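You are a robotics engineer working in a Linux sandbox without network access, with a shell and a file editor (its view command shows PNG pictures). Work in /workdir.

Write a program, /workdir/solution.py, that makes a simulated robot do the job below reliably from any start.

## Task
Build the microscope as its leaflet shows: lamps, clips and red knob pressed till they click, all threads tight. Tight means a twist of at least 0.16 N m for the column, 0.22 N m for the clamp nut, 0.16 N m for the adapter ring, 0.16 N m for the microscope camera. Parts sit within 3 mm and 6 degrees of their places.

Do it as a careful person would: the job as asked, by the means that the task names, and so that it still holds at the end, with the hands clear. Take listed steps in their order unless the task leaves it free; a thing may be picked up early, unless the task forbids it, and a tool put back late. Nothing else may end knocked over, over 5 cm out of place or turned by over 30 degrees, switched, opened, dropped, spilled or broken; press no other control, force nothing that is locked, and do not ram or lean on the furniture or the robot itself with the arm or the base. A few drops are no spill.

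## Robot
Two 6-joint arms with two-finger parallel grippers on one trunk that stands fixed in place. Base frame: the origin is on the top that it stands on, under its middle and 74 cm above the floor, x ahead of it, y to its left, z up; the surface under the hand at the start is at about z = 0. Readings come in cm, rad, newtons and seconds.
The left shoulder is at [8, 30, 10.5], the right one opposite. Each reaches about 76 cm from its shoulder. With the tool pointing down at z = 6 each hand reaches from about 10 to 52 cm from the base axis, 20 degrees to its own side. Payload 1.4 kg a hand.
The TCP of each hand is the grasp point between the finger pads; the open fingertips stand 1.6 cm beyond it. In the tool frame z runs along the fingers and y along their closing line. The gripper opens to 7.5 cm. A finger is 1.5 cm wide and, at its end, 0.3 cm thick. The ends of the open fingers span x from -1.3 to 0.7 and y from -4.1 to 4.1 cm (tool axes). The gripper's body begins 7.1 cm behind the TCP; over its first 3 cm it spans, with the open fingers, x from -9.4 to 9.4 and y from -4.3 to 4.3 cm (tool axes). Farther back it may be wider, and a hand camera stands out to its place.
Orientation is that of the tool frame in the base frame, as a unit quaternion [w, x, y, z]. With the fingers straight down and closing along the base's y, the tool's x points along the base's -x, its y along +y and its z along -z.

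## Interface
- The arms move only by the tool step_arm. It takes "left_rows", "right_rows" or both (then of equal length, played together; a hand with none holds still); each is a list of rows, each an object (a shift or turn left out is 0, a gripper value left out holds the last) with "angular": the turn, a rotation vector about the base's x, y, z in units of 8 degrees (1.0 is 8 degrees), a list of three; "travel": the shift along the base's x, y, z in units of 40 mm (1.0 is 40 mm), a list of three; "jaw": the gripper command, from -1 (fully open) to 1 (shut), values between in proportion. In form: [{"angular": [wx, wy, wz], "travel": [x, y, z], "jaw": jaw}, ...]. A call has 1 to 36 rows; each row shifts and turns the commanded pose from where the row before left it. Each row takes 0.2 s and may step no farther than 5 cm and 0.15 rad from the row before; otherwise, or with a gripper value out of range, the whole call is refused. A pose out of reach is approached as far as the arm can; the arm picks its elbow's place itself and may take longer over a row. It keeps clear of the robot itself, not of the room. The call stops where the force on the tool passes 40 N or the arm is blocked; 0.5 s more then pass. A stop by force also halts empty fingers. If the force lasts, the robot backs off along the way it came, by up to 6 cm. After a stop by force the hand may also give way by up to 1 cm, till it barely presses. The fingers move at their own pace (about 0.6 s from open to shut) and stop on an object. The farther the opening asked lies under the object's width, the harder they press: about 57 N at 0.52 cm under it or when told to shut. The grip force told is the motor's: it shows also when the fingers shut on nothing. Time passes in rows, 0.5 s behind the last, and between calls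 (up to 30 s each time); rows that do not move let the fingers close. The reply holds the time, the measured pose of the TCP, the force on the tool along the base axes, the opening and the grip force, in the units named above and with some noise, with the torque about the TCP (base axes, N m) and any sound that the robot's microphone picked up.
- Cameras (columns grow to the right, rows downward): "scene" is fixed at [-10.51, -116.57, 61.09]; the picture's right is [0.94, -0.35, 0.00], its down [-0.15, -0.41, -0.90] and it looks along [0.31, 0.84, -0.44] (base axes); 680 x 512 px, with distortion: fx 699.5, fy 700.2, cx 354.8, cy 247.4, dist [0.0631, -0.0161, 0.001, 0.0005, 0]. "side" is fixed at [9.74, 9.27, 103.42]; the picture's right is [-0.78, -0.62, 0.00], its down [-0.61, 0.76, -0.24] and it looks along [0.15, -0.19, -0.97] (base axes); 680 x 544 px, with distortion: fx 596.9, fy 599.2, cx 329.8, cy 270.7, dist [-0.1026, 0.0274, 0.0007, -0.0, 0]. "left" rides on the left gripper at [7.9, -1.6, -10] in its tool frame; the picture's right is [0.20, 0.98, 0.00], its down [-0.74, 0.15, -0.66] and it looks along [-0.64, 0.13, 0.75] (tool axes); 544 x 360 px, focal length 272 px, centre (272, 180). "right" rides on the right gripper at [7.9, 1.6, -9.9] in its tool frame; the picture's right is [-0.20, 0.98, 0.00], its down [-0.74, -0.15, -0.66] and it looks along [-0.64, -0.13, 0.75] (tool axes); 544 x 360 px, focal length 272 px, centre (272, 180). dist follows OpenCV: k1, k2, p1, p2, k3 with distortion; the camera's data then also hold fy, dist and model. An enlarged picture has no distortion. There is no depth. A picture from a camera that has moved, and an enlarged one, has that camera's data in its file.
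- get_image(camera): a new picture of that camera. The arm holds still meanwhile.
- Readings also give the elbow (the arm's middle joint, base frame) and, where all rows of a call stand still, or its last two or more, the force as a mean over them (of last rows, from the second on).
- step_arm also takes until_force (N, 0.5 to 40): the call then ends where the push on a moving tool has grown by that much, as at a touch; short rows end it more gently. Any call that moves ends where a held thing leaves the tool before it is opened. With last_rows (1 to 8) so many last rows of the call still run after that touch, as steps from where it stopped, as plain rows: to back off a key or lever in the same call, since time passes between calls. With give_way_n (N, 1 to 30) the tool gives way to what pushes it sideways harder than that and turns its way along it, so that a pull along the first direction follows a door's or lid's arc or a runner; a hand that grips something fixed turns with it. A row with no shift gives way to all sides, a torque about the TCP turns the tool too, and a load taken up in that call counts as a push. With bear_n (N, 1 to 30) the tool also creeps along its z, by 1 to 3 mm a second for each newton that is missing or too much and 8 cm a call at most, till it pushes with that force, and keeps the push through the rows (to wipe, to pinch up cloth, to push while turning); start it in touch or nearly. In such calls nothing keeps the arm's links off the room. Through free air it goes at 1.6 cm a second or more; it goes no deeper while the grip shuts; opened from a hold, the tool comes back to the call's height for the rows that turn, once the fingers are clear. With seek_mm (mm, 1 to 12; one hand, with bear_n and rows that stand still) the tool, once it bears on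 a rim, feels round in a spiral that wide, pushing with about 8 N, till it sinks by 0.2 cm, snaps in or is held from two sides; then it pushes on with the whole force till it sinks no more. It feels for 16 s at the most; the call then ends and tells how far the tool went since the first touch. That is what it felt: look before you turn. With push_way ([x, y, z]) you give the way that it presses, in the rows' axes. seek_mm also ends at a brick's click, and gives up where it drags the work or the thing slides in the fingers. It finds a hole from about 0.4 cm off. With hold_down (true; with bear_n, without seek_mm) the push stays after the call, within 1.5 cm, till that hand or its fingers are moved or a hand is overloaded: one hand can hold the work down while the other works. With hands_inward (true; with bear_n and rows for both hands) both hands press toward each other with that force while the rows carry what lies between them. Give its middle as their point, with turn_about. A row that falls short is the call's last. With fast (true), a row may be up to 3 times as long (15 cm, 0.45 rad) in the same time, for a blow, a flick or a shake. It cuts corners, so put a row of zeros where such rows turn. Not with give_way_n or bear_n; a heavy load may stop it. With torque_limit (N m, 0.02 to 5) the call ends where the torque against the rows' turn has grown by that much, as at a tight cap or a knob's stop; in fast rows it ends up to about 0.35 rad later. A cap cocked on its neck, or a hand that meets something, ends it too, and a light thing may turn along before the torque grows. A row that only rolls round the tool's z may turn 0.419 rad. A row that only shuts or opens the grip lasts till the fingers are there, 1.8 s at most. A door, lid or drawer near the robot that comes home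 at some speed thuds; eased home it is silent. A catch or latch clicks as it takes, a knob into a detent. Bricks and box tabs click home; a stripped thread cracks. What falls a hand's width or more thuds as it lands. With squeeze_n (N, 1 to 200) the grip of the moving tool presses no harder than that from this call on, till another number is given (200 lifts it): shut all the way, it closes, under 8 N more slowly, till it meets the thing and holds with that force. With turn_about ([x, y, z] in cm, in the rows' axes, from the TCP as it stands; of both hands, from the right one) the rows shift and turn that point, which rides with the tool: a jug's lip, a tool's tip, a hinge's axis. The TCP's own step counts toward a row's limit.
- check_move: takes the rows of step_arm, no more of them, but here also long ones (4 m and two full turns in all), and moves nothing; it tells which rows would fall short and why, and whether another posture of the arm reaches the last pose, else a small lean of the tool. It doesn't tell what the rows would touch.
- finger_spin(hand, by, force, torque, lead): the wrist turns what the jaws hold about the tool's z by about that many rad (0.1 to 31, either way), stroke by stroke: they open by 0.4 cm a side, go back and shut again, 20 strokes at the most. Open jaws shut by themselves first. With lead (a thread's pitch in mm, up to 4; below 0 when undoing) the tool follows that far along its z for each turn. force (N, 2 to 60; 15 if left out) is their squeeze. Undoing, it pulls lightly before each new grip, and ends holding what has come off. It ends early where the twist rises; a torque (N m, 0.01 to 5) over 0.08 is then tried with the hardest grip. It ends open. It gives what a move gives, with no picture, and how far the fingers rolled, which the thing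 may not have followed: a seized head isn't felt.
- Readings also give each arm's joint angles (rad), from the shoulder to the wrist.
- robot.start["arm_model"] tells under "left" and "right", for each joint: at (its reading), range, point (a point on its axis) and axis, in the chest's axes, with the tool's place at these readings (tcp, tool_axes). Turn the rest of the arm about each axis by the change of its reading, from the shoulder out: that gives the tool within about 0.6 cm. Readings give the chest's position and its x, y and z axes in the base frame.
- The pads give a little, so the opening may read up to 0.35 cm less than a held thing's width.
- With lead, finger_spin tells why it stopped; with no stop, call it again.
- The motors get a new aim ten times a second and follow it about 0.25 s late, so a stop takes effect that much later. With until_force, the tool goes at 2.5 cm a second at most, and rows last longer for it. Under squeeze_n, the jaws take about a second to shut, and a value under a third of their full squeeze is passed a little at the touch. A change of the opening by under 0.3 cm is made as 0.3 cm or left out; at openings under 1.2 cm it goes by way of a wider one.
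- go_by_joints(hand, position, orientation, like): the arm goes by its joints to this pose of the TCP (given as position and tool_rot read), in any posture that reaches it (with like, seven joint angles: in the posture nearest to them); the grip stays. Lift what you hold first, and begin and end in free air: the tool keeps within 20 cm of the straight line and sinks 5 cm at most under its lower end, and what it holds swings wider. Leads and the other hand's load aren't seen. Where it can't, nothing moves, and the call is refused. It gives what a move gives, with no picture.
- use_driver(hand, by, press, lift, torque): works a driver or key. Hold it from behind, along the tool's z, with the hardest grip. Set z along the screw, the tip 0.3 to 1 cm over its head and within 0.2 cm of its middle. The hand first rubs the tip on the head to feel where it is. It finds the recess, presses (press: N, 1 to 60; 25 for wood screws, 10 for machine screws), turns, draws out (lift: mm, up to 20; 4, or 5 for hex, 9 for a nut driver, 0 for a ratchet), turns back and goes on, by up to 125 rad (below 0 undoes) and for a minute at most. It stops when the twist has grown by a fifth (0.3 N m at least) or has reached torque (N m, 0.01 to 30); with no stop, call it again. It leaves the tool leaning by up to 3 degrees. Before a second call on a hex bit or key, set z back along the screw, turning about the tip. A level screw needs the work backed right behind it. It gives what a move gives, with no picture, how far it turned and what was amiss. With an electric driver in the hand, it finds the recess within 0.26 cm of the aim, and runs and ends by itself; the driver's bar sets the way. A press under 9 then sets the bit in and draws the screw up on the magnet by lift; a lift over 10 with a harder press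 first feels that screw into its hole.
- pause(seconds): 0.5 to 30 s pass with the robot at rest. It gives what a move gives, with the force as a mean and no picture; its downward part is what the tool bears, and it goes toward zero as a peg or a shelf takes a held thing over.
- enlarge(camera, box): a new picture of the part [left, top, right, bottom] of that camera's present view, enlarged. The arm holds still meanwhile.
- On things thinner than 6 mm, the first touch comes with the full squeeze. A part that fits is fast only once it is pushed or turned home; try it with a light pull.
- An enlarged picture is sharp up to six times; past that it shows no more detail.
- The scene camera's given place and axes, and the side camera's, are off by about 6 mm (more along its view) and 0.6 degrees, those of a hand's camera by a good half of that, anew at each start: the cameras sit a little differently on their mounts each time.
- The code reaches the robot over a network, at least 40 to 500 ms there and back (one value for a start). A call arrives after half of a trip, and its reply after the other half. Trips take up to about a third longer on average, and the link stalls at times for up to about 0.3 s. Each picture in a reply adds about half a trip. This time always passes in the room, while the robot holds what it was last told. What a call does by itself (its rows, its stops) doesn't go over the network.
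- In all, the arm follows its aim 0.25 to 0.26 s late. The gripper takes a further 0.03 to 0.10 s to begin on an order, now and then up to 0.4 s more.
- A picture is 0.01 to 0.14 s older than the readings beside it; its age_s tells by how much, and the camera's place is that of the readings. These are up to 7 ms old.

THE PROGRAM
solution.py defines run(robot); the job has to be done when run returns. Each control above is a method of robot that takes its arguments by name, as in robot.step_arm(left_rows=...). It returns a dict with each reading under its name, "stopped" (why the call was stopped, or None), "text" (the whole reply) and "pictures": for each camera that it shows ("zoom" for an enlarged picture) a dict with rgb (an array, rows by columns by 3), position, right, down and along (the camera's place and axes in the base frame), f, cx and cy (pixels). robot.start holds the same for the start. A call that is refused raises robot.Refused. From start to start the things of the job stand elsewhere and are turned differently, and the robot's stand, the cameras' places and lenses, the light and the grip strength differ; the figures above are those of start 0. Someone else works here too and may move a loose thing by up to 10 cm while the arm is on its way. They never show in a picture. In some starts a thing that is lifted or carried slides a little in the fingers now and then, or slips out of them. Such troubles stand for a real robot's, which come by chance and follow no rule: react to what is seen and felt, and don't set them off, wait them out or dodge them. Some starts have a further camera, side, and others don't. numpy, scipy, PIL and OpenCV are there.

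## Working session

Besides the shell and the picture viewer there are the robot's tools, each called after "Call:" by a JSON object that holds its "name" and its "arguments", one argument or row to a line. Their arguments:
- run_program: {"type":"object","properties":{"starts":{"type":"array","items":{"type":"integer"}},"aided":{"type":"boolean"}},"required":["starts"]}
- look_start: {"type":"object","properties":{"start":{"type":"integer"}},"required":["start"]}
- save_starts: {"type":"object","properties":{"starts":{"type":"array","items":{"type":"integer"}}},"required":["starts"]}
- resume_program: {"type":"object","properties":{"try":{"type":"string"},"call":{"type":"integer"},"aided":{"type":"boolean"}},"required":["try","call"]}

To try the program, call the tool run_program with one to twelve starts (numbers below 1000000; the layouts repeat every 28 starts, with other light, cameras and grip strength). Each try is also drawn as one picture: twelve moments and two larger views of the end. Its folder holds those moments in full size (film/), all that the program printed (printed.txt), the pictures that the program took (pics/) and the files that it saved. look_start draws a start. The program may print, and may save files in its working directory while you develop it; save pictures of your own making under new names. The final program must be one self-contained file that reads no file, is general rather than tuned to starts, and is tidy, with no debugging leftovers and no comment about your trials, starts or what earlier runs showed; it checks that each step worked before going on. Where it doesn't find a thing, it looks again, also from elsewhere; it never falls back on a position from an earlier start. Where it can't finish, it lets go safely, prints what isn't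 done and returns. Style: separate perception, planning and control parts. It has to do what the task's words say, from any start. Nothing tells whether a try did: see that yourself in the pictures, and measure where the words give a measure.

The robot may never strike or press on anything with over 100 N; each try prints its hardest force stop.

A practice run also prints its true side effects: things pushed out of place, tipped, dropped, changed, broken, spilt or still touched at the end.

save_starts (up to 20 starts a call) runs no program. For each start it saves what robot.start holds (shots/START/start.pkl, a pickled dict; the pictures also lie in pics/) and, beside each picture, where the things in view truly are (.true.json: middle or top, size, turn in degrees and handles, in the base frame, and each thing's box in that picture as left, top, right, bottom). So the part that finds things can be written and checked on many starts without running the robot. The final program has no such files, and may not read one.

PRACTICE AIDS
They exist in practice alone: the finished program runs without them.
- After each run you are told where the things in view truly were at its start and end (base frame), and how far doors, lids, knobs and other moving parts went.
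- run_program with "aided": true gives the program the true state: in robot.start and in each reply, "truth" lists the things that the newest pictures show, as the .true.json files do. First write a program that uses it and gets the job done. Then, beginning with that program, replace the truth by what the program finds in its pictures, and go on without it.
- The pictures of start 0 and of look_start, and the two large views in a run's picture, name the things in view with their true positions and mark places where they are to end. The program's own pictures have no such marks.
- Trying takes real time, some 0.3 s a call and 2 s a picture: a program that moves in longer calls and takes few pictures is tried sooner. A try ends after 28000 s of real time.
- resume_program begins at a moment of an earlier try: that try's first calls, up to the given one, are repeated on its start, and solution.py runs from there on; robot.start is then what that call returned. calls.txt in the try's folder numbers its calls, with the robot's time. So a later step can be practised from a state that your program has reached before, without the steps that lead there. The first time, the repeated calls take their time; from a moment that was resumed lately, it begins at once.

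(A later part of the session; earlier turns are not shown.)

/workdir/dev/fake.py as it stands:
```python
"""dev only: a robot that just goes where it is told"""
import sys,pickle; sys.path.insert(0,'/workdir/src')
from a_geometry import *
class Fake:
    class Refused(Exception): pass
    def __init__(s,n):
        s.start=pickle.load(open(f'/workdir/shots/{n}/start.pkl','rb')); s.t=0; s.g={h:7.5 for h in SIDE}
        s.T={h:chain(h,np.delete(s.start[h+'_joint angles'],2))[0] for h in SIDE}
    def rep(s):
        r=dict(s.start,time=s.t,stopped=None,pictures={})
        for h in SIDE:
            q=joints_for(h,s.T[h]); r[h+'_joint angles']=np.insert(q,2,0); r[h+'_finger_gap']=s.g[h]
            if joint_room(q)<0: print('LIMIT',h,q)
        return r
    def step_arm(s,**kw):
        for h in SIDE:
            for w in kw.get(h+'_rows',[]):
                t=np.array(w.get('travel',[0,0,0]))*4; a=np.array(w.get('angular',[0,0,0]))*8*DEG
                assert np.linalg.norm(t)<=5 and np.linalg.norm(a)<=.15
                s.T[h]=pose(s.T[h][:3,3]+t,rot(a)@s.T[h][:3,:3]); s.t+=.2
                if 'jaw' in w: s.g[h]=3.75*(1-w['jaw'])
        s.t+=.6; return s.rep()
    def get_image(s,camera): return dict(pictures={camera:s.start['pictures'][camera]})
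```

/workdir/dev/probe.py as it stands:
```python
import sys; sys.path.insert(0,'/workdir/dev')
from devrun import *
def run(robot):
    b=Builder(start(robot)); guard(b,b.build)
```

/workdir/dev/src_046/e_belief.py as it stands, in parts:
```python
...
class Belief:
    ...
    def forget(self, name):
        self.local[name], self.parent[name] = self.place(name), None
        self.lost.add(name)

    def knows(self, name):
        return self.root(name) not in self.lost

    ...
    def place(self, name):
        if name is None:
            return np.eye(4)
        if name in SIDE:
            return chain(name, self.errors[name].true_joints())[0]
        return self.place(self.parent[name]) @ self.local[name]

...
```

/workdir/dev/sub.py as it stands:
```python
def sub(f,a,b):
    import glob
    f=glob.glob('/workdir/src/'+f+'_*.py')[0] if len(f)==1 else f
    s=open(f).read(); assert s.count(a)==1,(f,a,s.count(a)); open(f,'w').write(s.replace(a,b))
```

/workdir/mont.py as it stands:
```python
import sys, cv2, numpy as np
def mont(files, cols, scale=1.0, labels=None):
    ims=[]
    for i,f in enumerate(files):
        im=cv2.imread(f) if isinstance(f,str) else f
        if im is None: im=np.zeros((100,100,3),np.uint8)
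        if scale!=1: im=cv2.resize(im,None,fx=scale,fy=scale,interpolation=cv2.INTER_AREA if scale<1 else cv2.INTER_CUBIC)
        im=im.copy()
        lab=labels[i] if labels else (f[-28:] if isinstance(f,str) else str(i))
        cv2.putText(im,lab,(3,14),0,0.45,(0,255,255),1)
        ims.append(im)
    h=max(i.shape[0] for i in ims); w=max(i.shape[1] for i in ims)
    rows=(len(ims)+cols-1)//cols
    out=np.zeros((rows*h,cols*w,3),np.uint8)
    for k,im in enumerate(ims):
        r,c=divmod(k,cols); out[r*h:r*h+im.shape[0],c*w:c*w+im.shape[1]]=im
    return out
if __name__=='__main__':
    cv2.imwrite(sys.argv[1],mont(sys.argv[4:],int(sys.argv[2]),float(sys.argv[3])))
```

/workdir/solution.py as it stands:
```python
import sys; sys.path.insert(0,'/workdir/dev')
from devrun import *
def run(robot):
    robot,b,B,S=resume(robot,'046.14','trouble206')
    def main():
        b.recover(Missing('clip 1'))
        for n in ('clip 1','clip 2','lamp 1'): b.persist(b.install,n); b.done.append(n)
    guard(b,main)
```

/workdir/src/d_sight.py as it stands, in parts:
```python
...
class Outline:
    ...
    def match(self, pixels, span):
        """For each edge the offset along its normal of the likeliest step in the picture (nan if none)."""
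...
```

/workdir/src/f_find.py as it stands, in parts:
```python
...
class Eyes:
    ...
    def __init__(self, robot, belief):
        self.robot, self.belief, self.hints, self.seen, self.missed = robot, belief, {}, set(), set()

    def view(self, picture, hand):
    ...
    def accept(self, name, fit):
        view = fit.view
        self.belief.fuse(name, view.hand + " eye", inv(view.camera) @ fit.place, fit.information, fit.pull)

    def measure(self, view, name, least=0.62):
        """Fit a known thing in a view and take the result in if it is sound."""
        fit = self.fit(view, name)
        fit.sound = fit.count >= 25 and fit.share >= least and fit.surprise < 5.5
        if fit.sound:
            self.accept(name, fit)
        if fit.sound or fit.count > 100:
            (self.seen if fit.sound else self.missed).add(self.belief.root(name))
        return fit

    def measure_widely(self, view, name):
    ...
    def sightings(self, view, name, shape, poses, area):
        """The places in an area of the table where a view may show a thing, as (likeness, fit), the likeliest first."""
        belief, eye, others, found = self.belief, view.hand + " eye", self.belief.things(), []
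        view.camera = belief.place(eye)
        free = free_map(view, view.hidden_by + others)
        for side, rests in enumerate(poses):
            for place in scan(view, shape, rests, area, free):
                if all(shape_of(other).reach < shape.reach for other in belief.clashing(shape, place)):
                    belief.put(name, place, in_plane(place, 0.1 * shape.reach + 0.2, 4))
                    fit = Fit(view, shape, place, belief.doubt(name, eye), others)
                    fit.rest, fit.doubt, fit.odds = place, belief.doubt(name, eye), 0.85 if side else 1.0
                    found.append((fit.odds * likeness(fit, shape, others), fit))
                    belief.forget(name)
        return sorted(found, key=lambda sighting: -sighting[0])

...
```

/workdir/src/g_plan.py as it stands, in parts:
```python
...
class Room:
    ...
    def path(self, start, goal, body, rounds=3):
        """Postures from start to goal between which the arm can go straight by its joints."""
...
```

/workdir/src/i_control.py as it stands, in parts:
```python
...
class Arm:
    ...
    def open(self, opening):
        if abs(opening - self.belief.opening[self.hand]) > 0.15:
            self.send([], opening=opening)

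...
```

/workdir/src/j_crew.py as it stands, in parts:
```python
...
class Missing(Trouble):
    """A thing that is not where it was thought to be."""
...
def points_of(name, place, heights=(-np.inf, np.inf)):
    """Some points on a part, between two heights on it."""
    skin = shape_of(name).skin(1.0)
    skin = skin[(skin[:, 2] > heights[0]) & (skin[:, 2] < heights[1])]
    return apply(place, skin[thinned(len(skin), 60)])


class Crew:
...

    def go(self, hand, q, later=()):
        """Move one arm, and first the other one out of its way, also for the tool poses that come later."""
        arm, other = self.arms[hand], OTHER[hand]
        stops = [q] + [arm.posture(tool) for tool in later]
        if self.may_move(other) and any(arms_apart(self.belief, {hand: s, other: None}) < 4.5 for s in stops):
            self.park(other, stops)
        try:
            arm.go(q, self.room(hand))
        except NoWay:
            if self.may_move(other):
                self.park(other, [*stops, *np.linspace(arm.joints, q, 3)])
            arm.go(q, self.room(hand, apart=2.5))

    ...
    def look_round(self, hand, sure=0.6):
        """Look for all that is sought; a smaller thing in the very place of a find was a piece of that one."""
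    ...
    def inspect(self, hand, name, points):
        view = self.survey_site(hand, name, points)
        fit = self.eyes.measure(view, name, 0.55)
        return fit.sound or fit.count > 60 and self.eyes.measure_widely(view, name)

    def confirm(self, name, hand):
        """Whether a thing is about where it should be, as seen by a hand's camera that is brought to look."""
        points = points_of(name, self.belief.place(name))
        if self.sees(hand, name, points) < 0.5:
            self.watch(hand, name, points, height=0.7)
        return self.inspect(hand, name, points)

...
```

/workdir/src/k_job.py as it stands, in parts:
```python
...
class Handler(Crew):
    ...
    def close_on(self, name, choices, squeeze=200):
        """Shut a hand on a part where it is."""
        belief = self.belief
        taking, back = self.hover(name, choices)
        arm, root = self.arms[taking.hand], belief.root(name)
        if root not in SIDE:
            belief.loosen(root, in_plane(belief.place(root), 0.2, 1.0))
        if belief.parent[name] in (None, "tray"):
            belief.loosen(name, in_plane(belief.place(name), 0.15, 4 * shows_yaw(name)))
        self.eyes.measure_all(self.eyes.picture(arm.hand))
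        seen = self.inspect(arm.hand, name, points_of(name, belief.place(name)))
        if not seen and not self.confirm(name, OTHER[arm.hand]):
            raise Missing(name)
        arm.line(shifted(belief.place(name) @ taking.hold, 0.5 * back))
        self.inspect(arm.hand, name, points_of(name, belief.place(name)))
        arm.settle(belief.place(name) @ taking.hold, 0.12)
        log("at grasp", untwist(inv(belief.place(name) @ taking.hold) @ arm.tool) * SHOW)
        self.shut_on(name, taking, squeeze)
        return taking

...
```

```bash
cd /workdir && ls runs/046_start14/film | head -30; cat dev/ov.py | head -30; python dev/ov.py 046.14 47 51 205 210
```

```text
00_0s.png
01_39s.png
02_77s.png
03_132s.png
04_187s.png
05_263s.png
06_363s.png
07_548s.png
08_730s.png
09_998s.png
10_1202s.png
11_1352s.png
"""python dev/ov.py RUN n n n : pictures with fit overlays -> v/a.png"""
import sys,glob; sys.path[:0]=['/workdir/dev','/workdir']
from rec import *
from mont import mont
d=sorted(glob.glob('/workdir/runs/'+(sys.argv[1].replace('.','_start') if '.' in sys.argv[1] else sys.argv[1]+'*')))[-1]; L=load(d); n0=int(open(d+'/log.txt').readline().split()[0]) if 0 else 0
import os
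if os.path.exists(d+'/n0'): n0=int(open(d+'/n0').read())
if os.path.exists('/workdir/v/a.png'): os.remove('/workdir/v/a.png')
P=sorted(e[0] for e in L if e[1] in('get_image','enlarge')); used=[]
ims=[]; labs=[]; plain='-p' in sys.argv
for n in [int(a)-n0 for a in sys.argv[2:] if a[0]!='-']:
    n=min([k for k in P if k not in used],key=lambda k:abs(k-n-.1)); used.append(n)
    im=cv2.imread(glob.glob(f'{d}/im/{n:04d}_*')[0]); im=(255*(im/255.)**.85).astype(np.uint8)
    for e in L:
        if e[1]=='note' and e[2].get('n')==n and not plain:
            for p,ok in zip(e[2]['px'],e[2]['ok']): cv2.circle(im,tuple((p*16).round().astype(int).tolist()),10,(0,255,0) if ok else (255,0,255),-1,cv2.LINE_AA,4)
    ims.append(im); labs.append(str(n+n0))
cv2.imwrite('/workdir/v/a.png',mont(ims,min(3,len(ims)) if len(ims)!=4 else 2,1 if len(ims)<3 else .8,labs))
```

View /workdir/v/a.png

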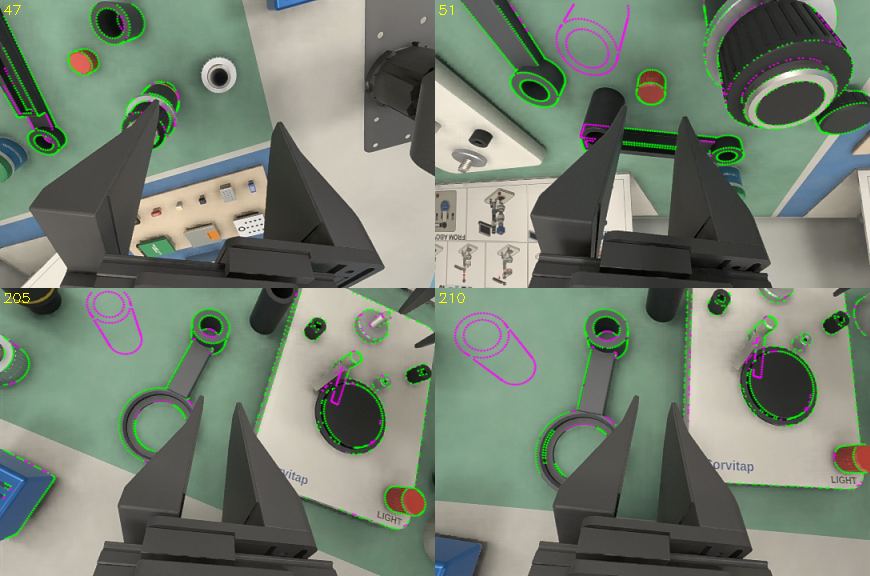

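```bash
cd /workdir && cat > /tmp/g.py <<'EOF'
import glob,re,collections
for d in sorted(glob.glob('/workdir/runs/04[56]*')):
    taken=set(); out=collections.defaultdict(list)
    for l in open(d+'/log.txt'):
        m=re.match(r'(\d+) TAKE (.*?) (left|right)',l)
        if m: taken.add(m[2])
        m=re.match(r'(\d+) +fit ([lr]) (.*?) (\d+) ([\d.]+)/([\d.]+)',l)
        if m and m[3] not in taken and int(m[4])>=40 and float(m[5])<0.3: out[m[3]].append(f'{m[1]}:{m[4]}/{m[5][1:]}')
    print(d[-11:],{k:' '.join(v[:5]) for k,v in out.items()})
EOF
python /tmp/g.py
```

```text
045_start10 {'nut': '15:72/.15 17:53/.25 17:53/.28 21:50/.19 25:73/.18', 'focus arm': '48:102/.10', 'washer': '61:43/.23 79:47/.00 143:43/.14 161:48/.00 225:44/.14', 'base': '145:107/.18'}
045_start11 {'washer': '19:59/.29'}
/045_start5 {'collar': '8:59/.29 36:110/.28 56:100/.14', 'knob': '8:42/.17 36:60/.28', 'screen bracket': '24:274/.09', 'camera': '28:300/.12 53:219/.10 1123:87/.22 1132:56/.23', 'spacer': '36:123/.18 38:132/.27 103:111/.14 371:108/.25 411:80/.20', 'washer': '51:54/.19', 'nut': '53:110/.23', 'focus arm': '103:71/.22', 'lamp bracket': '103:289/.29 371:255/.25', 'lens': '103:133/.24', 'base': '104:300/.08 106:244/.10 115:300/.16 861:284/.29 863:94/.28', 'adapter': '371:46/.16', 'tray': '426:81/.23 1123:64/.00 1492:263/.18', 'monitor': '1469:87/.25 1584:53/.09'}
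/045_start7 {'washer': '16:42/.17 18:59/.08 20:65/.06 38:69/.14 58:104/.11', 'lamp 1': '18:100/.18 58:95/.24 103:156/.20 131:41/.04', 'lamp 2': '18:103/.28 103:131/.22', 'plate': '20:77/.17 38:135/.13', 'clip 1': '38:78/.24', 'column': '103:236/.21', 'base': '120:300/.19 122:300/.18 549:46/.24', 'ring light': '186:183/.23 235:170/.23', 'lens': '548:300/.21'}
/045_start8 {'nut': '11:82/.19 17:64/.23 17:64/.21 31:51/.21 41:57/.17', 'washer': '19:61/.00', 'collar': '21:92/.25', 'base': '115:300/.24'}
/045_start9 {'base': '140:300/.19'}
046_start12 {'washer': '40:59/.25'}
046_start13 {'focus arm': '94:300/.29', 'monitor': '666:94/.23'}
046_start14 {'spacer': '51:169/.00 205:128/.00 210:164/.00 216:130/.00 232:82/.00', 'washer': '266:48/.27', 'monitor': '269:46/.26'}
046_start15 {'lens': '41:300/.23', 'lamp bracket': '121:138/.22'}
046_start16 {}
046_start17 {'camera': '367:65/.20', 'tray': '380:42/.24', 'focus arm': '380:122/.27'}
046_start18 {'screen bracket': '54:54/.27', 'ring light': '72:76/.29'}
046_start20 {'spacer': '48:141/.01 457:68/.05 469:44/.05 493:181/.04', 'column': '93:46/.26 107:42/.24', 'base': '96:300/.26 605:190/.27 607:163/.25', 'monitor': '507:54/.20'}
046_start21 {'washer': '40:60/.07', 'lamp bracket': '43:61/.23', 'camera': '43:96/.25 446:300/.26', 'lens': '446:175/.28'}
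046_start22 {}
```

```bash
cd /workdir && cat > /tmp/e2.py <<'EOF'
import sys; sys.path.insert(0,'/workdir/dev')
from sub import sub
sub('f','''        self.robot, self.belief, self.hints, self.seen, self.missed = robot, belief, {}, set(), set()
''','''        self.robot, self.belief, self.hints = robot, belief, {}
        self.seen, self.missed, self.gone = set(), set(), set()
''')
sub('f','''        if fit.sound:
            self.accept(name, fit)
        if fit.sound or''','''        if fit.sound:
            self.accept(name, fit)
            self.gone.discard(name)
        elif fit.count >= 50 and fit.share < 0.09 and self.belief.parent[name] is None:
            self.gone.add(name)
        if fit.sound or''')
sub('j','''    def go(self, hand, q, later=()):
        """Move one arm, and first the other one out of its way, also for the tool poses that come later."""
''','''    def heed(self):
        """A part that has been seen to be gone from its place on the table may now be in the way anywhere."""
        for name in sorted(self.eyes.gone & set(PARTS)):
            self.eyes.gone.remove(name)
            if self.belief.knows(name) and self.belief.parent[name] is None:
                raise Missing(name)

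    def go(self, hand, q, later=()):
        """Move one arm, and first the other one out of its way, also for the tool poses that come later."""
        self.heed()
''')
sub('j','''        belief.forget(name)
        self.look_round(min(''','''        self.eyes.gone.discard(name)
        belief.forget(name)
        self.look_round(min(''')
sub('k','''        seen = self.inspect(arm.hand, name, points_of(name, belief.place(name)))
        if not seen and not self.confirm(name, OTHER[arm.hand]):
''','''        seen = self.inspect(arm.hand, name, points_of(name, belief.place(name)))
        self.heed()
        if not seen and not self.confirm(name, OTHER[arm.hand]):
''')
EOF
python /tmp/e2.py; cp dev/probe.py solution.py; rm -rf dev/src_053; cp -r src dev/src_053; (time python dev/smoke.py 23) 2>&1 | tail -4; df -h . | tail -1
```

```text
real	1m57.398s
user	1m57.757s
sys	0m0.128s
/dev/vda        252G  5.2G   76G   7% /
```

```bash
cd /workdir && cat dev/smoke.py; python dev/smoke.py 23 2>&1 | head -3
```

```text
"""python dev/smoke.py LAYOUT... [-v]: the whole job on a kinematic robot without eyes"""
import sys,time,traceback,resource; sys.path[:0]=['/workdir','/workdir/dev','/workdir/src']
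from t3 import world
from fake import Fake
import m_build; from m_build import *
np.set_printoptions(suppress=True,precision=2,linewidth=200)
V='-v' in sys.argv
class Rob(Fake):
    n=0; width={}
    def rep(s):
        r=dict(s.start,time=s.t,stopped=None,pictures={},text='heard: snap')
        for h in SIDE:
            q=joints_for(h,s.T[h]); r[h+'_joint angles']=np.insert(q,2,0); r[h+'_finger_gap']=s.g[h] or s.width.get(h,0)
        s.n+=1; return r
class F: sound=True; count=100; share=1
class Vw:
    def __init__(s,h): s.hand=h
def run(n):
    rob=Rob(n); b=Builder(rob); B=b.belief; W=world(n); out=[]
    def log(*w):
        l=' '.join('%.1f'%x if isinstance(x,float) else str(x) for x in w)
        if V and w[0] not in('remeasured','aligned','lowered','at grasp','in hand','width','let go'): print(rob.n,l,flush=True)
        if w[0] in('TROUBLE','DETOUR'): out.append(l[:60] if w[0]=='TROUBLE' else 'D:'+b.load.name[:6]+('h' if w[-1] else 't'))
    for m in list(sys.modules.values()):
        if '/src/' in (getattr(m,'__file__','') or ''): m.log=log
    E=b.eyes; E.picture=lambda h:Vw(h); E.close_up=lambda h,*a:Vw(h); E.measure_fingers=lambda v:0; E.measure_all=lambda v:{}
    def measure(v,name,least=0):
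        E.seen.add(B.root(name)); B.cov[B.slots[name],B.slots[name]]*=0.01; return F
    E.measure=measure
    def search(v,name,*a):
        if rob.n<8: return False
        B.put(name,W.local[name],spread(.1,1)); return True
    E.search=search
    so=b.shut_on
    def shut_on(name,t,sq): rob.width[t.hand]=t.grip.width-.1; so(name,t,sq)
    b.shut_on=shut_on
    ot=Screwing.__dict__.get('_turn') or Screwing.turn; Screwing._turn=ot
    def turn(s,end,sq):
        rob.width[s.arm.hand]=s.turning.grip.width-.1; Arm.twist=lambda a,p:0.5 if s.height<0 and (not s.on_lens or b.busy) else .03
        r=ot(s,end,sq); B.local[s.name][2,3]=max(B.local[s.name][2,3]-.2,PARTS[s.name].seat[2,3]-.06); return r
    Screwing.turn=turn
    sec=b.secure
    def secure(w):
        for k,y in zip(ARMS,(-6,-9,-9.5) if 'camera' not in b.done else (2,2,2)): B.local[k]=PARTS[k].seat@upright(0,0,0,y*DEG)
        sd=b.swing
        def swing(name,yaw=0):
            sd(name,yaw)
            if 'camera' in b.done:
                for k in ARMS: B.local[k]=PARTS[k].seat
        b.swing=swing; sec(w); b.swing=sd
    b.secure=secure
    t0=time.process_time()
    try: b.build(); end='OK'
    except Trouble as e: end='FAIL '+str(e)
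    except Exception: end='CRASH '+traceback.format_exc()[-900:]
    print(n,end,len(b.done),'calls',rob.n,'cpu %d'%(time.process_time()-t0),'rss %d'%(resource.getrusage(0).ru_maxrss/1e3),out[:12],flush=True)
for n in [int(a) for a in sys.argv[1:] if a.isdigit()]: run(n)
23 OK 19 calls 485 cpu 107 rss 124 ['D:monitot']
```

Call:
{"name": "run_program", "arguments": {
  "starts": [23,24,25,28,29,30,42,43,44,47,54,55]
}}

```text
start 23: the program ran to its end; ended at 2126 s after 1255 calls; force stops 0; side effects: none; picture: runs/053_start23/film.png
truly, at the start (base frame, cm): microscope base middle [31.1, -6.2, 2.0], turned -87.0 degrees; stage plate middle [22.4, -41.4, 1.8], turned -86.0 degrees; collar middle [16.8, 17.1, 0.6], turned -122.0 degrees; lamp bracket middle [29.7, 7.7, 1.0], turned -90.0 degrees; ring light middle [41.7, -22.3, 1.1], turned -114.0 degrees; spacer tube middle [30.1, 16.6, 2.3], turned -64.0 degrees; focus arm middle [23.2, -20.4, 2.0], turned -100.0 degrees; screen bracket middle [43.6, 14.3, 0.9], turned -90.0 degrees; brass washer middle [23.5, -33.2, 1.7], turned -86.0 degrees; zoom lens middle [38.5, 27.2, 4.8], turned -96.0 degrees; small monitor middle [37.9, -41.4, 4.4], turned -86.0 degrees; stage clip middle [30.8, -41.4, 1.9], turned -86.0 degrees; spot lamp middle [29.7, -31.7, 4.4], turned -86.0 degrees; stage clip middle [31.1, -45.9, 1.9], turned -86.0 degrees; spot lamp middle [30.1, -36.4, 4.4], turned -86.0 degrees; dimmer knob middle [35.2, 16.0, 0.9], turned -92.0 degrees
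truly, at the end (base frame, cm): microscope base middle [31.1, -6.2, 2.0], turned -87.0 degrees; stage plate middle [28.6, -6.2, 2.3], turned -39.0 degrees; collar middle [38.6, -5.7, 8.2], turned -149.0 degrees; lamp bracket middle [32.8, -6.1, 9.8], turned -86.0 degrees; ring light middle [28.6, -6.4, 10.1], turned -82.0 degrees; spacer tube middle [38.6, -5.7, 13.0], turned -93.0 degrees; focus arm middle [33.1, -6.1, 17.2], turned -87.0 degrees; screen bracket middle [38.9, -12.6, 20.1], turned -87.0 degrees; brass washer middle [38.5, -5.7, 21.0], turned -13.0 degrees; zoom lens middle [28.6, -6.3, 17.0], turned -31.0 degrees; small monitor middle [39.0, -15.1, 23.4], turned -87.0 degrees; stage clip middle [31.0, -4.0, 3.1], turned -86.0 degrees; spot lamp middle [33.8, -0.2, 5.6], turned -87.0 degrees; stage clip middle [31.2, -8.4, 3.1], turned -86.0 degrees; spot lamp middle [34.5, -11.8, 5.6], turned -88.0 degrees; dimmer knob middle [22.9, -12.4, 3.2], turned 168.0 degrees

start 24: the program ran to its end; ended at 2413 s after 1158 calls; force stops 0; side effects: none; picture: runs/053_start24/film.png
truly, at the start (base frame, cm): microscope base middle [28.9, -6.7, 2.0], turned -95.0 degrees; stage plate middle [18.8, -38.3, 1.8], turned -94.0 degrees; collar middle [15.7, 9.5, 0.6], turned -82.0 degrees; lamp bracket middle [30.6, 8.5, 1.0], turned -91.0 degrees; ring light middle [44.8, -25.1, 1.1], turned -74.0 degrees; spacer tube middle [30.8, 16.4, 2.3], turned -86.0 degrees; focus arm middle [30.4, -22.1, 2.0], turned -89.0 degrees; screen bracket middle [43.7, 18.1, 0.9], turned -96.0 degrees; brass washer middle [21.0, -30.2, 1.7], turned -94.0 degrees; zoom lens middle [31.8, 22.6, 4.8], turned -107.0 degrees; small monitor middle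 [34.1, -40.5, 4.4], turned -94.0 degrees; stage clip middle [27.1, -39.4, 1.9], turned -94.0 degrees; spot lamp middle [27.4, -29.7, 4.4], turned -94.0 degrees; stage clip middle [26.8, -43.9, 1.9], turned -94.0 degrees; spot lamp middle [27.1, -34.4, 4.4], turned -94.0 degrees; dimmer knob middle [35.8, 16.5, 0.9], turned -89.0 degrees
truly, at the end (base frame, cm): microscope base middle [28.9, -6.7, 2.0], turned -95.0 degrees; stage plate middle [26.4, -6.4, 2.3], turned -9.0 degrees; collar middle [36.4, -7.3, 8.2], turned -149.0 degrees; lamp bracket middle [30.6, -6.8, 9.8], turned -95.0 degrees; ring light middle [26.4, -6.4, 10.1], turned -35.0 degrees; spacer tube middle [36.4, -7.3, 13.0], turned -133.0 degrees; focus arm middle [30.9, -6.8, 17.2], turned -95.0 degrees; screen bracket middle [35.7, -14.1, 20.2], turned -95.0 degrees; brass washer middle [36.4, -7.3, 21.0], turned -34.0 degrees; zoom lens middle [26.4, -6.4, 17.0], turned 145.0 degrees; small monitor middle [35.5, -16.7, 23.4], turned -95.0 degrees; stage clip middle [29.1, -4.5, 3.1], turned -95.0 degrees; spot lamp middle [32.4, -1.1, 5.6], turned -95.0 degrees; stage clip middle [28.7, -8.8, 3.1], turned -96.0 degrees; spot lamp middle [31.4, -12.7, 5.6], turned -95.0 degrees; dimmer knob middle [20.0, -11.7, 3.2], turned 140.0 degrees

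start 25: the program ran to its end; ended at 1075 s after 624 calls; force stops 0; side effects: none; picture: runs/053_start25/film.png
truly, at the start (base frame, cm): microscope base middle [28.9, -17.2, 2.0], turned -94.0 degrees; stage plate middle [30.6, -48.1, 1.8], turned -90.0 degrees; collar middle [18.9, 6.8, 0.6], turned -93.0 degrees; lamp bracket middle [29.1, -1.7, 1.0], turned -92.0 degrees; ring light middle [45.1, -29.8, 1.1], turned -84.0 degrees; spacer tube middle [17.0, -3.5, 2.3], turned -86.0 degrees; focus arm middle [29.6, -30.8, 2.0], turned -91.0 degrees; screen bracket middle [44.4, 3.5, 0.9], turned -111.0 degrees; brass washer middle [32.1, -39.9, 1.7], turned -90.0 degrees; zoom lens middle [36.0, 13.8, 4.8], turned -89.0 degrees; small monitor middle [46.0, -49.0, 4.4], turned -90.0 degrees; stage clip middle [38.9, -48.5, 1.9], turned -90.0 degrees; spot lamp middle [38.4, -38.8, 4.4], turned -90.0 degrees; stage clip middle [39.0, -53.0, 1.9], turned -90.0 degrees; spot lamp middle [38.4, -43.5, 4.4], turned -90.0 degrees; dimmer knob middle [28.9, 9.5, 0.9], turned -75.0 degrees
truly, at the end (base frame, cm): microscope base middle [28.9, -17.2, 2.0], turned -94.0 degrees; stage plate middle [26.4, -16.9, 2.3], turned 64.0 degrees; collar middle [36.3, -17.8, 8.2], turned -153.0 degrees; lamp bracket middle [30.6, -17.3, 9.6], turned -95.0 degrees; ring light middle [26.3, -16.9, 9.9], turned -48.0 degrees; spacer tube middle [36.4, -17.8, 13.1], turned -98.0 degrees; focus arm middle [30.9, -17.4, 17.2], turned -95.0 degrees; screen bracket middle [35.8, -24.6, 19.5], turned -94.0 degrees; brass washer middle [36.3, -17.8, 21.4], turned -42.0 degrees; zoom lens middle [36.0, 13.8, 4.8], turned -89.0 degrees; small monitor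 middle [45.9, -49.0, 4.4], turned -90.0 degrees; stage clip middle [29.0, -15.0, 3.1], turned -94.0 degrees; spot lamp middle [32.3, -11.7, 5.6], turned -95.0 degrees; stage clip middle [28.7, -19.4, 3.1], turned -94.0 degrees; spot lamp middle [31.5, -23.2, 5.6], turned -95.0 degrees; dimmer knob middle [20.0, -22.4, 3.2], turned 132.0 degrees
CRASH 624 RuntimeError('cut off') ['m:build:16', 'm:persist:206', 'd:keep:32']

start 28: the program ran to its end; ended at 2139 s after 1291 calls; force stops 0; side effects: none; picture: runs/053_start28/film.png
truly, at the start (base frame, cm): microscope base middle [37.6, -6.6, 2.0], turned -84.0 degrees; stage plate middle [25.7, -41.9, 1.8], turned -75.0 degrees; collar middle [12.3, 4.8, 0.6], turned -98.0 degrees; lamp bracket middle [28.3, 8.7, 1.0], turned -92.0 degrees; ring light middle [44.2, -21.2, 1.1], turned -75.0 degrees; spacer tube middle [22.8, 17.0, 2.3], turned -99.0 degrees; focus arm middle [30.8, -21.0, 2.0], turned -89.0 degrees; screen bracket middle [45.6, 17.5, 0.9], turned -104.0 degrees; brass washer middle [25.2, -33.6, 1.7], turned -75.0 degrees; zoom lens middle [34.6, 21.3, 4.8], turned -89.0 degrees; small monitor middle [40.9, -39.0, 4.4], turned -75.0 degrees; stage clip middle [34.0, -40.3, 1.9], turned -75.0 degrees; spot lamp middle [31.1, -31.0, 4.4], turned -75.0 degrees; stage clip middle [35.1, -44.7, 1.9], turned -75.0 degrees; spot lamp middle [32.3, -35.6, 4.4], turned -75.0 degrees; dimmer knob middle [32.1, 15.3, 0.9], turned -65.0 degrees
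truly, at the end (base frame, cm): microscope base middle [37.5, -6.7, 2.0], turned -85.0 degrees; stage plate middle [35.1, -6.8, 2.3], turned -38.0 degrees; collar middle [45.0, -6.0, 8.2], turned -135.0 degrees; lamp bracket middle [39.2, -6.4, 9.8], turned -85.0 degrees; ring light middle [35.1, -6.8, 10.2], turned -99.0 degrees; spacer tube middle [45.0, -6.0, 13.0], turned -61.0 degrees; focus arm middle [39.6, -6.6, 17.2], turned -84.0 degrees; screen bracket middle [45.6, -12.8, 20.2], turned -85.0 degrees; brass washer middle [45.1, -5.9, 21.0], turned -48.0 degrees; zoom lens middle [35.1, -7.0, 17.0], turned 96.0 degrees; small monitor middle [45.8, -15.4, 23.5], turned -85.0 degrees; stage clip middle [37.3, -4.5, 3.1], turned -84.0 degrees; spot lamp middle [40.0, -0.6, 5.6], turned -85.0 degrees; stage clip middle [37.7, -8.9, 3.1], turned -84.0 degrees; spot lamp middle [41.1, -12.2, 5.6], turned -86.0 degrees; dimmer knob middle [29.6, -13.2, 3.2], turned -65.0 degrees

start 29: the program ran to its end; ended at 2077 s after 1181 calls; force stops 0; side effects: none; picture: runs/053_start29/film.png
truly, at the start (base frame, cm): microscope base middle [32.2, -7.7, 2.0], turned -97.0 degrees; stage plate middle [32.0, -42.8, 1.8], turned -90.0 degrees; collar middle [24.8, 19.3, 0.6], turned -99.0 degrees; lamp bracket middle [27.2, 6.9, 1.0], turned -92.0 degrees; ring light middle [40.3, -25.1, 1.1], turned -68.0 degrees; spacer tube middle [30.3, 14.9, 2.3], turned -68.0 degrees; focus arm middle [26.5, -22.3, 2.0], turned -91.0 degrees; screen bracket middle [44.2, 16.5, 0.9], turned -97.0 degrees; brass washer middle [33.6, -34.6, 1.7], turned -90.0 degrees; zoom lens middle [31.7, 22.1, 4.8], turned -113.0 degrees; small monitor middle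 [47.4, -43.8, 4.4], turned -90.0 degrees; stage clip middle [40.4, -43.3, 1.9], turned -90.0 degrees; spot lamp middle [39.9, -33.6, 4.4], turned -90.0 degrees; stage clip middle [40.4, -47.8, 1.9], turned -90.0 degrees; spot lamp middle [39.9, -38.3, 4.4], turned -90.0 degrees; dimmer knob middle [38.0, 11.9, 0.9], turned -81.0 degrees
truly, at the end (base frame, cm): microscope base middle [32.2, -7.7, 2.0], turned -97.0 degrees; stage plate middle [29.7, -7.4, 2.3], turned -59.0 degrees; collar middle [39.6, -8.5, 8.2], turned -173.0 degrees; lamp bracket middle [33.9, -7.9, 9.8], turned -97.0 degrees; ring light middle [29.7, -7.4, 10.2], turned -32.0 degrees; spacer tube middle [39.6, -8.5, 13.0], turned -93.0 degrees; focus arm middle [34.2, -7.9, 17.2], turned -97.0 degrees; screen bracket middle [38.8, -15.3, 20.2], turned -97.0 degrees; brass washer middle [39.7, -8.5, 21.0], turned -55.0 degrees; zoom lens middle [29.7, -7.3, 17.0], turned -44.0 degrees; small monitor middle [38.5, -17.9, 23.5], turned -96.0 degrees; stage clip middle [32.4, -5.5, 3.1], turned -96.0 degrees; spot lamp middle [35.9, -2.2, 5.6], turned -97.0 degrees; stage clip middle [31.9, -9.9, 3.1], turned -95.0 degrees; spot lamp middle [34.5, -13.8, 5.6], turned -96.0 degrees; dimmer knob middle [23.1, -12.4, 3.2], turned 158.0 degrees

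start 30: the program ran to its end; ended at 2380 s after 1343 calls; force stops 0; side effects: none; picture: runs/053_start30/film.png
truly, at the start (base frame, cm): microscope base middle [33.8, -8.3, 2.0], turned -91.0 degrees; stage plate middle [23.2, -37.8, 1.8], turned -107.0 degrees; collar middle [22.7, 17.5, 0.6], turned -94.0 degrees; lamp bracket middle [31.7, 7.6, 1.0], turned -85.0 degrees; ring light middle [43.0, -21.2, 1.1], turned -90.0 degrees; spacer tube middle [27.9, 19.0, 2.3], turned -109.0 degrees; focus arm middle [27.5, -21.1, 2.0], turned -92.0 degrees; screen bracket middle [45.0, 17.7, 0.9], turned -99.0 degrees; brass washer middle [27.2, -30.4, 1.7], turned -107.0 degrees; zoom lens middle [34.1, 22.5, 4.8], turned -80.0 degrees; small monitor middle [37.6, -43.3, 4.4], turned -107.0 degrees; stage clip middle [31.0, -40.8, 1.9], turned -107.0 degrees; spot lamp middle [33.5, -31.4, 4.4], turned -107.0 degrees; stage clip middle [29.7, -45.1, 1.9], turned -107.0 degrees; spot lamp middle [32.1, -35.9, 4.4], turned -107.0 degrees; dimmer knob middle [34.0, 16.8, 0.9], turned -95.0 degrees
truly, at the end (base frame, cm): microscope base middle [33.8, -8.3, 2.0], turned -91.0 degrees; stage plate middle [31.3, -8.2, 2.3], turned 52.0 degrees; collar middle [41.3, -8.5, 8.2], turned -137.0 degrees; lamp bracket middle [35.5, -8.3, 9.8], turned -91.0 degrees; ring light middle [31.4, -8.2, 10.1], turned -50.0 degrees; spacer tube middle [41.3, -8.5, 13.0], turned -127.0 degrees; focus arm middle [35.9, -8.5, 17.2], turned -90.0 degrees; screen bracket middle [41.1, -15.3, 20.2], turned -91.0 degrees; brass washer middle [41.3, -8.4, 21.0], turned -53.0 degrees; zoom lens middle [31.3, -8.5, 17.0], turned -124.0 degrees; small monitor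 middle [41.0, -17.9, 23.5], turned -92.0 degrees; stage clip middle [33.9, -6.1, 3.1], turned -92.0 degrees; spot lamp middle [37.0, -2.5, 5.6], turned -92.0 degrees; stage clip middle [33.8, -10.5, 3.1], turned -91.0 degrees; spot lamp middle [36.7, -14.1, 5.6], turned -91.0 degrees; dimmer knob middle [25.2, -13.9, 3.2], turned -151.0 degrees

start 42: the program ran to its end; ended at 1957 s after 1235 calls; force stops 0; side effects: none; picture: runs/053_start42/film.png
truly, at the start (base frame, cm): microscope base middle [35.4, -6.3, 2.0], turned -86.0 degrees; stage plate middle [32.4, -37.7, 1.8], turned -93.0 degrees; collar middle [13.1, 2.8, 0.6], turned -61.0 degrees; lamp bracket middle [29.3, 8.9, 1.0], turned -92.0 degrees; ring light middle [44.2, -20.0, 1.1], turned -97.0 degrees; spacer tube middle [31.3, 15.6, 2.3], turned -86.0 degrees; focus arm middle [30.7, -21.3, 2.0], turned -89.0 degrees; screen bracket middle [45.0, 17.0, 0.9], turned -107.0 degrees; brass washer middle [34.4, -29.6, 1.7], turned -93.0 degrees; zoom lens middle [31.4, 23.4, 4.8], turned -85.0 degrees; small monitor middle [47.7, -39.4, 4.4], turned -93.0 degrees; stage clip middle [40.7, -38.6, 1.9], turned -93.0 degrees; spot lamp middle [40.7, -28.9, 4.4], turned -93.0 degrees; stage clip middle [40.5, -43.1, 1.9], turned -93.0 degrees; spot lamp middle [40.5, -33.6, 4.4], turned -93.0 degrees; dimmer knob middle [37.2, 17.4, 0.9], turned -96.0 degrees
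truly, at the end (base frame, cm): microscope base middle [35.4, -6.3, 2.0], turned -86.0 degrees; stage plate middle [32.9, -6.5, 2.3], turned -3.0 degrees; collar middle [42.9, -5.9, 8.2], turned -126.0 degrees; lamp bracket middle [37.1, -6.2, 9.8], turned -87.0 degrees; ring light middle [33.0, -6.5, 10.2], turned -62.0 degrees; spacer tube middle [42.9, -5.9, 13.0], turned -151.0 degrees; focus arm middle [37.4, -6.2, 17.2], turned -87.0 degrees; screen bracket middle [43.3, -12.7, 20.2], turned -86.0 degrees; brass washer middle [42.9, -5.9, 21.0], turned -84.0 degrees; zoom lens middle [32.9, -6.5, 17.0], turned -169.0 degrees; small monitor middle [43.5, -15.2, 23.5], turned -86.0 degrees; stage clip middle [35.2, -4.1, 3.1], turned -86.0 degrees; spot lamp middle [38.1, -0.3, 5.6], turned -87.0 degrees; stage clip middle [35.5, -8.5, 3.1], turned -87.0 degrees; spot lamp middle [38.8, -11.9, 5.6], turned -86.0 degrees; dimmer knob middle [27.3, -12.6, 3.2], turned 165.0 degrees

start 43: the program ran to its end; ended at 2215 s after 1158 calls; force stops 0; side effects: none; picture: runs/053_start43/film.png
truly, at the start (base frame, cm): microscope base middle [31.6, -10.4, 2.0], turned -90.0 degrees; stage plate middle [18.5, -46.4, 1.8], turned -78.0 degrees; collar middle [19.9, 11.2, 0.6], turned -103.0 degrees; lamp bracket middle [24.8, 3.7, 1.0], turned -92.0 degrees; ring light middle [38.4, -26.7, 1.1], turned -86.0 degrees; spacer tube middle [13.7, -1.0, 2.3], turned -124.0 degrees; focus arm middle [20.4, -24.8, 2.0], turned -108.0 degrees; screen bracket middle [39.2, 7.9, 0.9], turned -88.0 degrees; brass washer middle [18.3, -38.0, 1.7], turned -78.0 degrees; zoom lens middle [26.3, 17.8, 4.8], turned -77.0 degrees; small monitor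 middle [33.7, -44.1, 4.4], turned -78.0 degrees; stage clip middle [26.8, -45.1, 1.9], turned -78.0 degrees; spot lamp middle [24.3, -35.7, 4.4], turned -78.0 degrees; stage clip middle [27.7, -49.5, 1.9], turned -78.0 degrees; spot lamp middle [25.3, -40.3, 4.4], turned -78.0 degrees; dimmer knob middle [33.9, 12.5, 0.9], turned -108.0 degrees
truly, at the end (base frame, cm): microscope base middle [31.6, -10.4, 2.0], turned -90.0 degrees; stage plate middle [29.0, -10.4, 2.3], turned -6.0 degrees; collar middle [39.0, -10.4, 8.2], turned -174.0 degrees; lamp bracket middle [33.2, -10.4, 9.8], turned -91.0 degrees; ring light middle [29.0, -10.3, 10.1], turned -81.0 degrees; spacer tube middle [39.0, -10.4, 13.0], turned 167.0 degrees; focus arm middle [33.6, -10.4, 17.2], turned -90.0 degrees; screen bracket middle [39.1, -17.3, 20.1], turned -90.0 degrees; brass washer middle [39.0, -10.4, 21.0], turned -3.0 degrees; zoom lens middle [29.0, -10.5, 17.0], turned -109.0 degrees; small monitor middle [39.0, -19.8, 23.4], turned -90.0 degrees; stage clip middle [31.5, -8.2, 3.1], turned -90.0 degrees; spot lamp middle [34.6, -4.6, 5.6], turned -90.0 degrees; stage clip middle [31.5, -12.6, 3.1], turned -90.0 degrees; spot lamp middle [34.6, -16.2, 5.6], turned -90.0 degrees; dimmer knob middle [23.1, -16.2, 3.2], turned 138.0 degrees

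start 44: the program ran to its end; ended at 1906 s after 1207 calls; force stops 0; side effects: none; picture: runs/053_start44/film.png
truly, at the start (base frame, cm): microscope base middle [36.2, -8.0, 2.0], turned -87.0 degrees; stage plate middle [19.7, -42.5, 1.8], turned -91.0 degrees; collar middle [12.5, 5.8, 0.6], turned -91.0 degrees; lamp bracket middle [31.1, 7.1, 1.0], turned -80.0 degrees; ring light middle [37.6, -26.1, 1.1], turned -84.0 degrees; spacer tube middle [30.3, 15.4, 2.3], turned -127.0 degrees; focus arm middle [25.2, -24.0, 2.0], turned -77.0 degrees; screen bracket middle [44.1, 11.7, 0.9], turned -91.0 degrees; brass washer middle [21.5, -34.4, 1.7], turned -91.0 degrees; zoom lens middle [33.9, 23.5, 4.8], turned -76.0 degrees; small monitor middle [35.0, -43.9, 4.4], turned -91.0 degrees; stage clip middle [28.0, -43.2, 1.9], turned -91.0 degrees; spot lamp middle [27.8, -33.5, 4.4], turned -91.0 degrees; stage clip middle [27.9, -47.7, 1.9], turned -91.0 degrees; spot lamp middle [27.7, -38.2, 4.4], turned -91.0 degrees; dimmer knob middle [38.3, 16.0, 0.9], turned -94.0 degrees
truly, at the end (base frame, cm): microscope base middle [36.2, -8.1, 2.0], turned -87.0 degrees; stage plate middle [33.7, -8.2, 2.3], turned -98.0 degrees; collar middle [43.7, -7.6, 8.2], turned -159.0 degrees; lamp bracket middle [37.9, -8.0, 9.8], turned -87.0 degrees; ring light middle [33.7, -8.2, 10.1], turned -51.0 degrees; spacer tube middle [43.7, -7.6, 13.0], turned -152.0 degrees; focus arm middle [38.2, -7.9, 17.2], turned -87.0 degrees; screen bracket middle [44.0, -14.5, 20.2], turned -87.0 degrees; brass washer middle [43.6, -7.6, 21.0], turned -34.0 degrees; zoom lens middle [33.6, -8.2, 17.0], turned -49.0 degrees; small monitor middle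 [44.1, -17.0, 23.5], turned -87.0 degrees; stage clip middle [36.0, -5.9, 3.1], turned -86.0 degrees; spot lamp middle [38.9, -2.1, 5.6], turned -87.0 degrees; spot lamp middle [39.6, -13.6, 5.6], turned -88.0 degrees; dimmer knob middle [28.0, -14.3, 3.2], turned -143.0 degrees; column middle [43.7, -7.6, 12.6], turned -60.0 degrees

start 47: the program ran to its end; ended at 1941 s after 1186 calls; force stops 0; side effects: none; picture: runs/053_start47/film.png
truly, at the start (base frame, cm): microscope base middle [31.8, -10.8, 2.0], turned -88.0 degrees; stage plate middle [24.2, -46.3, 1.8], turned -93.0 degrees; collar middle [18.6, 10.4, 0.6], turned -113.0 degrees; lamp bracket middle [31.0, 2.8, 1.0], turned -92.0 degrees; ring light middle [42.5, -25.6, 1.1], turned -91.0 degrees; spacer tube middle [31.7, 13.4, 2.3], turned -106.0 degrees; focus arm middle [28.6, -25.0, 2.0], turned -95.0 degrees; screen bracket middle [44.9, 8.7, 0.9], turned -89.0 degrees; brass washer middle [26.2, -38.2, 1.7], turned -93.0 degrees; zoom lens middle [40.3, 21.6, 4.8], turned -107.0 degrees; small monitor middle [39.6, -48.0, 4.4], turned -93.0 degrees; stage clip middle [32.6, -47.2, 1.9], turned -93.0 degrees; spot lamp middle [32.6, -37.5, 4.4], turned -93.0 degrees; stage clip middle [32.4, -51.7, 1.9], turned -93.0 degrees; spot lamp middle [32.4, -42.2, 4.4], turned -93.0 degrees; dimmer knob middle [26.7, 12.3, 0.9], turned -77.0 degrees
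truly, at the end (base frame, cm): microscope base middle [31.9, -10.8, 2.0], turned -88.0 degrees; stage plate middle [29.4, -10.9, 2.3], turned 45.0 degrees; collar middle [39.3, -10.5, 8.2], turned -124.0 degrees; lamp bracket middle [33.5, -10.7, 9.8], turned -88.0 degrees; ring light middle [29.3, -10.8, 10.1], turned -59.0 degrees; spacer tube middle [39.3, -10.5, 13.0], turned -171.0 degrees; focus arm middle [33.9, -10.7, 17.2], turned -88.0 degrees; screen bracket middle [39.6, -17.4, 20.1], turned -88.0 degrees; brass washer middle [39.4, -10.6, 21.0], turned -29.0 degrees; zoom lens middle [29.3, -10.9, 17.0], turned 68.0 degrees; small monitor middle [39.6, -19.9, 23.4], turned -88.0 degrees; stage clip middle [31.7, -8.6, 3.1], turned -88.0 degrees; spot lamp middle [34.7, -4.9, 5.6], turned -88.0 degrees; stage clip middle [31.9, -13.0, 3.1], turned -88.0 degrees; spot lamp middle [35.1, -16.5, 5.6], turned -88.0 degrees; dimmer knob middle [23.6, -17.0, 3.2], turned -44.0 degrees

start 54: the program ran to its end; ended at 2370 s after 1601 calls; force stops 0; side effects: none; picture: runs/053_start54/film.png
truly, at the start (base frame, cm): microscope base middle [36.4, -7.0, 2.0], turned -95.0 degrees; stage plate middle [31.7, -38.5, 1.8], turned -93.0 degrees; collar middle [16.6, 4.9, 0.6], turned -75.0 degrees; lamp bracket middle [29.7, 7.7, 1.0], turned -90.0 degrees; ring light middle [46.4, -21.2, 1.1], turned -95.0 degrees; spacer tube middle [27.7, 17.1, 2.3], turned -73.0 degrees; focus arm middle [29.7, -21.0, 2.0], turned -86.0 degrees; screen bracket middle [45.3, 17.4, 0.9], turned -103.0 degrees; brass washer middle [33.7, -30.4, 1.7], turned -93.0 degrees; zoom lens middle [36.4, 22.9, 4.8], turned -96.0 degrees; small monitor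 middle [47.0, -40.3, 4.4], turned -93.0 degrees; stage clip middle [40.0, -39.4, 1.9], turned -93.0 degrees; spot lamp middle [40.1, -29.7, 4.4], turned -93.0 degrees; stage clip middle [39.7, -43.9, 1.9], turned -93.0 degrees; spot lamp middle [39.8, -34.4, 4.4], turned -93.0 degrees; dimmer knob middle [32.7, 15.6, 0.9], turned -115.0 degrees
truly, at the end (base frame, cm): microscope base middle [36.4, -7.0, 2.0], turned -95.0 degrees; stage plate middle [33.9, -6.8, 2.3], turned -85.0 degrees; collar middle [43.9, -7.7, 8.2], turned -149.0 degrees; lamp bracket middle [38.1, -7.2, 9.8], turned -95.0 degrees; ring light middle [34.0, -6.9, 10.2], turned -118.0 degrees; spacer tube middle [43.9, -7.7, 13.0], turned -50.0 degrees; focus arm middle [38.4, -7.2, 17.2], turned -95.0 degrees; screen bracket middle [43.2, -14.5, 20.2], turned -95.0 degrees; brass washer middle [43.9, -7.7, 21.0], turned -97.0 degrees; zoom lens middle [33.9, -6.7, 17.0], turned -139.0 degrees; small monitor middle [43.0, -17.0, 23.4], turned -95.0 degrees; stage clip middle [36.6, -4.9, 3.1], turned -94.0 degrees; spot lamp middle [39.9, -1.5, 5.6], turned -96.0 degrees; stage clip middle [36.2, -9.2, 3.1], turned -95.0 degrees; spot lamp middle [38.9, -13.1, 5.6], turned -95.0 degrees; dimmer knob middle [27.4, -12.1, 3.2], turned 160.0 degrees

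start 55: the program ran to its end; ended at 1594 s after 803 calls; force stops 0; side effects: none; picture: runs/053_start55/film.png
truly, at the start (base frame, cm): microscope base middle [32.1, -7.1, 2.0], turned -98.0 degrees; stage plate middle [25.1, -39.0, 1.8], turned -92.0 degrees; collar middle [23.7, 14.9, 0.6], turned -93.0 degrees; lamp bracket middle [28.0, 7.3, 1.0], turned -90.0 degrees; ring light middle [41.1, -22.6, 1.1], turned -101.0 degrees; spacer tube middle [31.9, 17.2, 2.3], turned -93.0 degrees; focus arm middle [27.1, -21.8, 2.0], turned -96.0 degrees; screen bracket middle [42.3, 13.6, 0.9], turned -85.0 degrees; brass washer middle [27.0, -30.9, 1.7], turned -92.0 degrees; zoom lens middle [34.2, 23.1, 4.8], turned -88.0 degrees; small monitor middle [40.4, -40.6, 4.4], turned -92.0 degrees; stage clip middle [33.4, -39.8, 1.9], turned -92.0 degrees; spot lamp middle [33.4, -30.1, 4.4], turned -92.0 degrees; stage clip middle [33.2, -44.3, 1.9], turned -92.0 degrees; spot lamp middle [33.2, -34.8, 4.4], turned -92.0 degrees; dimmer knob middle [36.2, 13.7, 0.9], turned -90.0 degrees
truly, at the end (base frame, cm): microscope base middle [32.1, -7.1, 2.0], turned -98.0 degrees; stage plate middle [29.6, -6.8, 2.3], turned -75.0 degrees; collar middle [39.5, -8.2, 8.2], turned -84.0 degrees; lamp bracket middle [33.7, -7.6, 9.8], turned -96.0 degrees; ring light middle [29.5, -7.2, 10.2], turned -64.0 degrees; spacer tube middle [39.5, -8.2, 13.0], turned -128.0 degrees; focus arm middle [34.1, -7.6, 17.3], turned -96.0 degrees; screen bracket middle [38.4, -15.0, 20.2], turned -99.0 degrees; brass washer middle [39.6, -8.3, 21.0], turned -71.0 degrees; zoom lens middle [29.6, -7.1, 17.0], turned -136.0 degrees; small monitor middle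 [40.4, -40.6, 4.4], turned -92.0 degrees; stage clip middle [32.4, -4.9, 3.1], turned -99.0 degrees; spot lamp middle [36.0, -1.8, 5.6], turned -98.0 degrees; stage clip middle [31.8, -9.3, 3.1], turned -98.0 degrees; spot lamp middle [34.3, -13.3, 5.6], turned -99.0 degrees; dimmer knob middle [22.9, -11.6, 3.2], turned -55.0 degrees
CRASH 803 RuntimeError('cut off') ['m:build:16', 'm:persist:206', 'd:keep:32']
```

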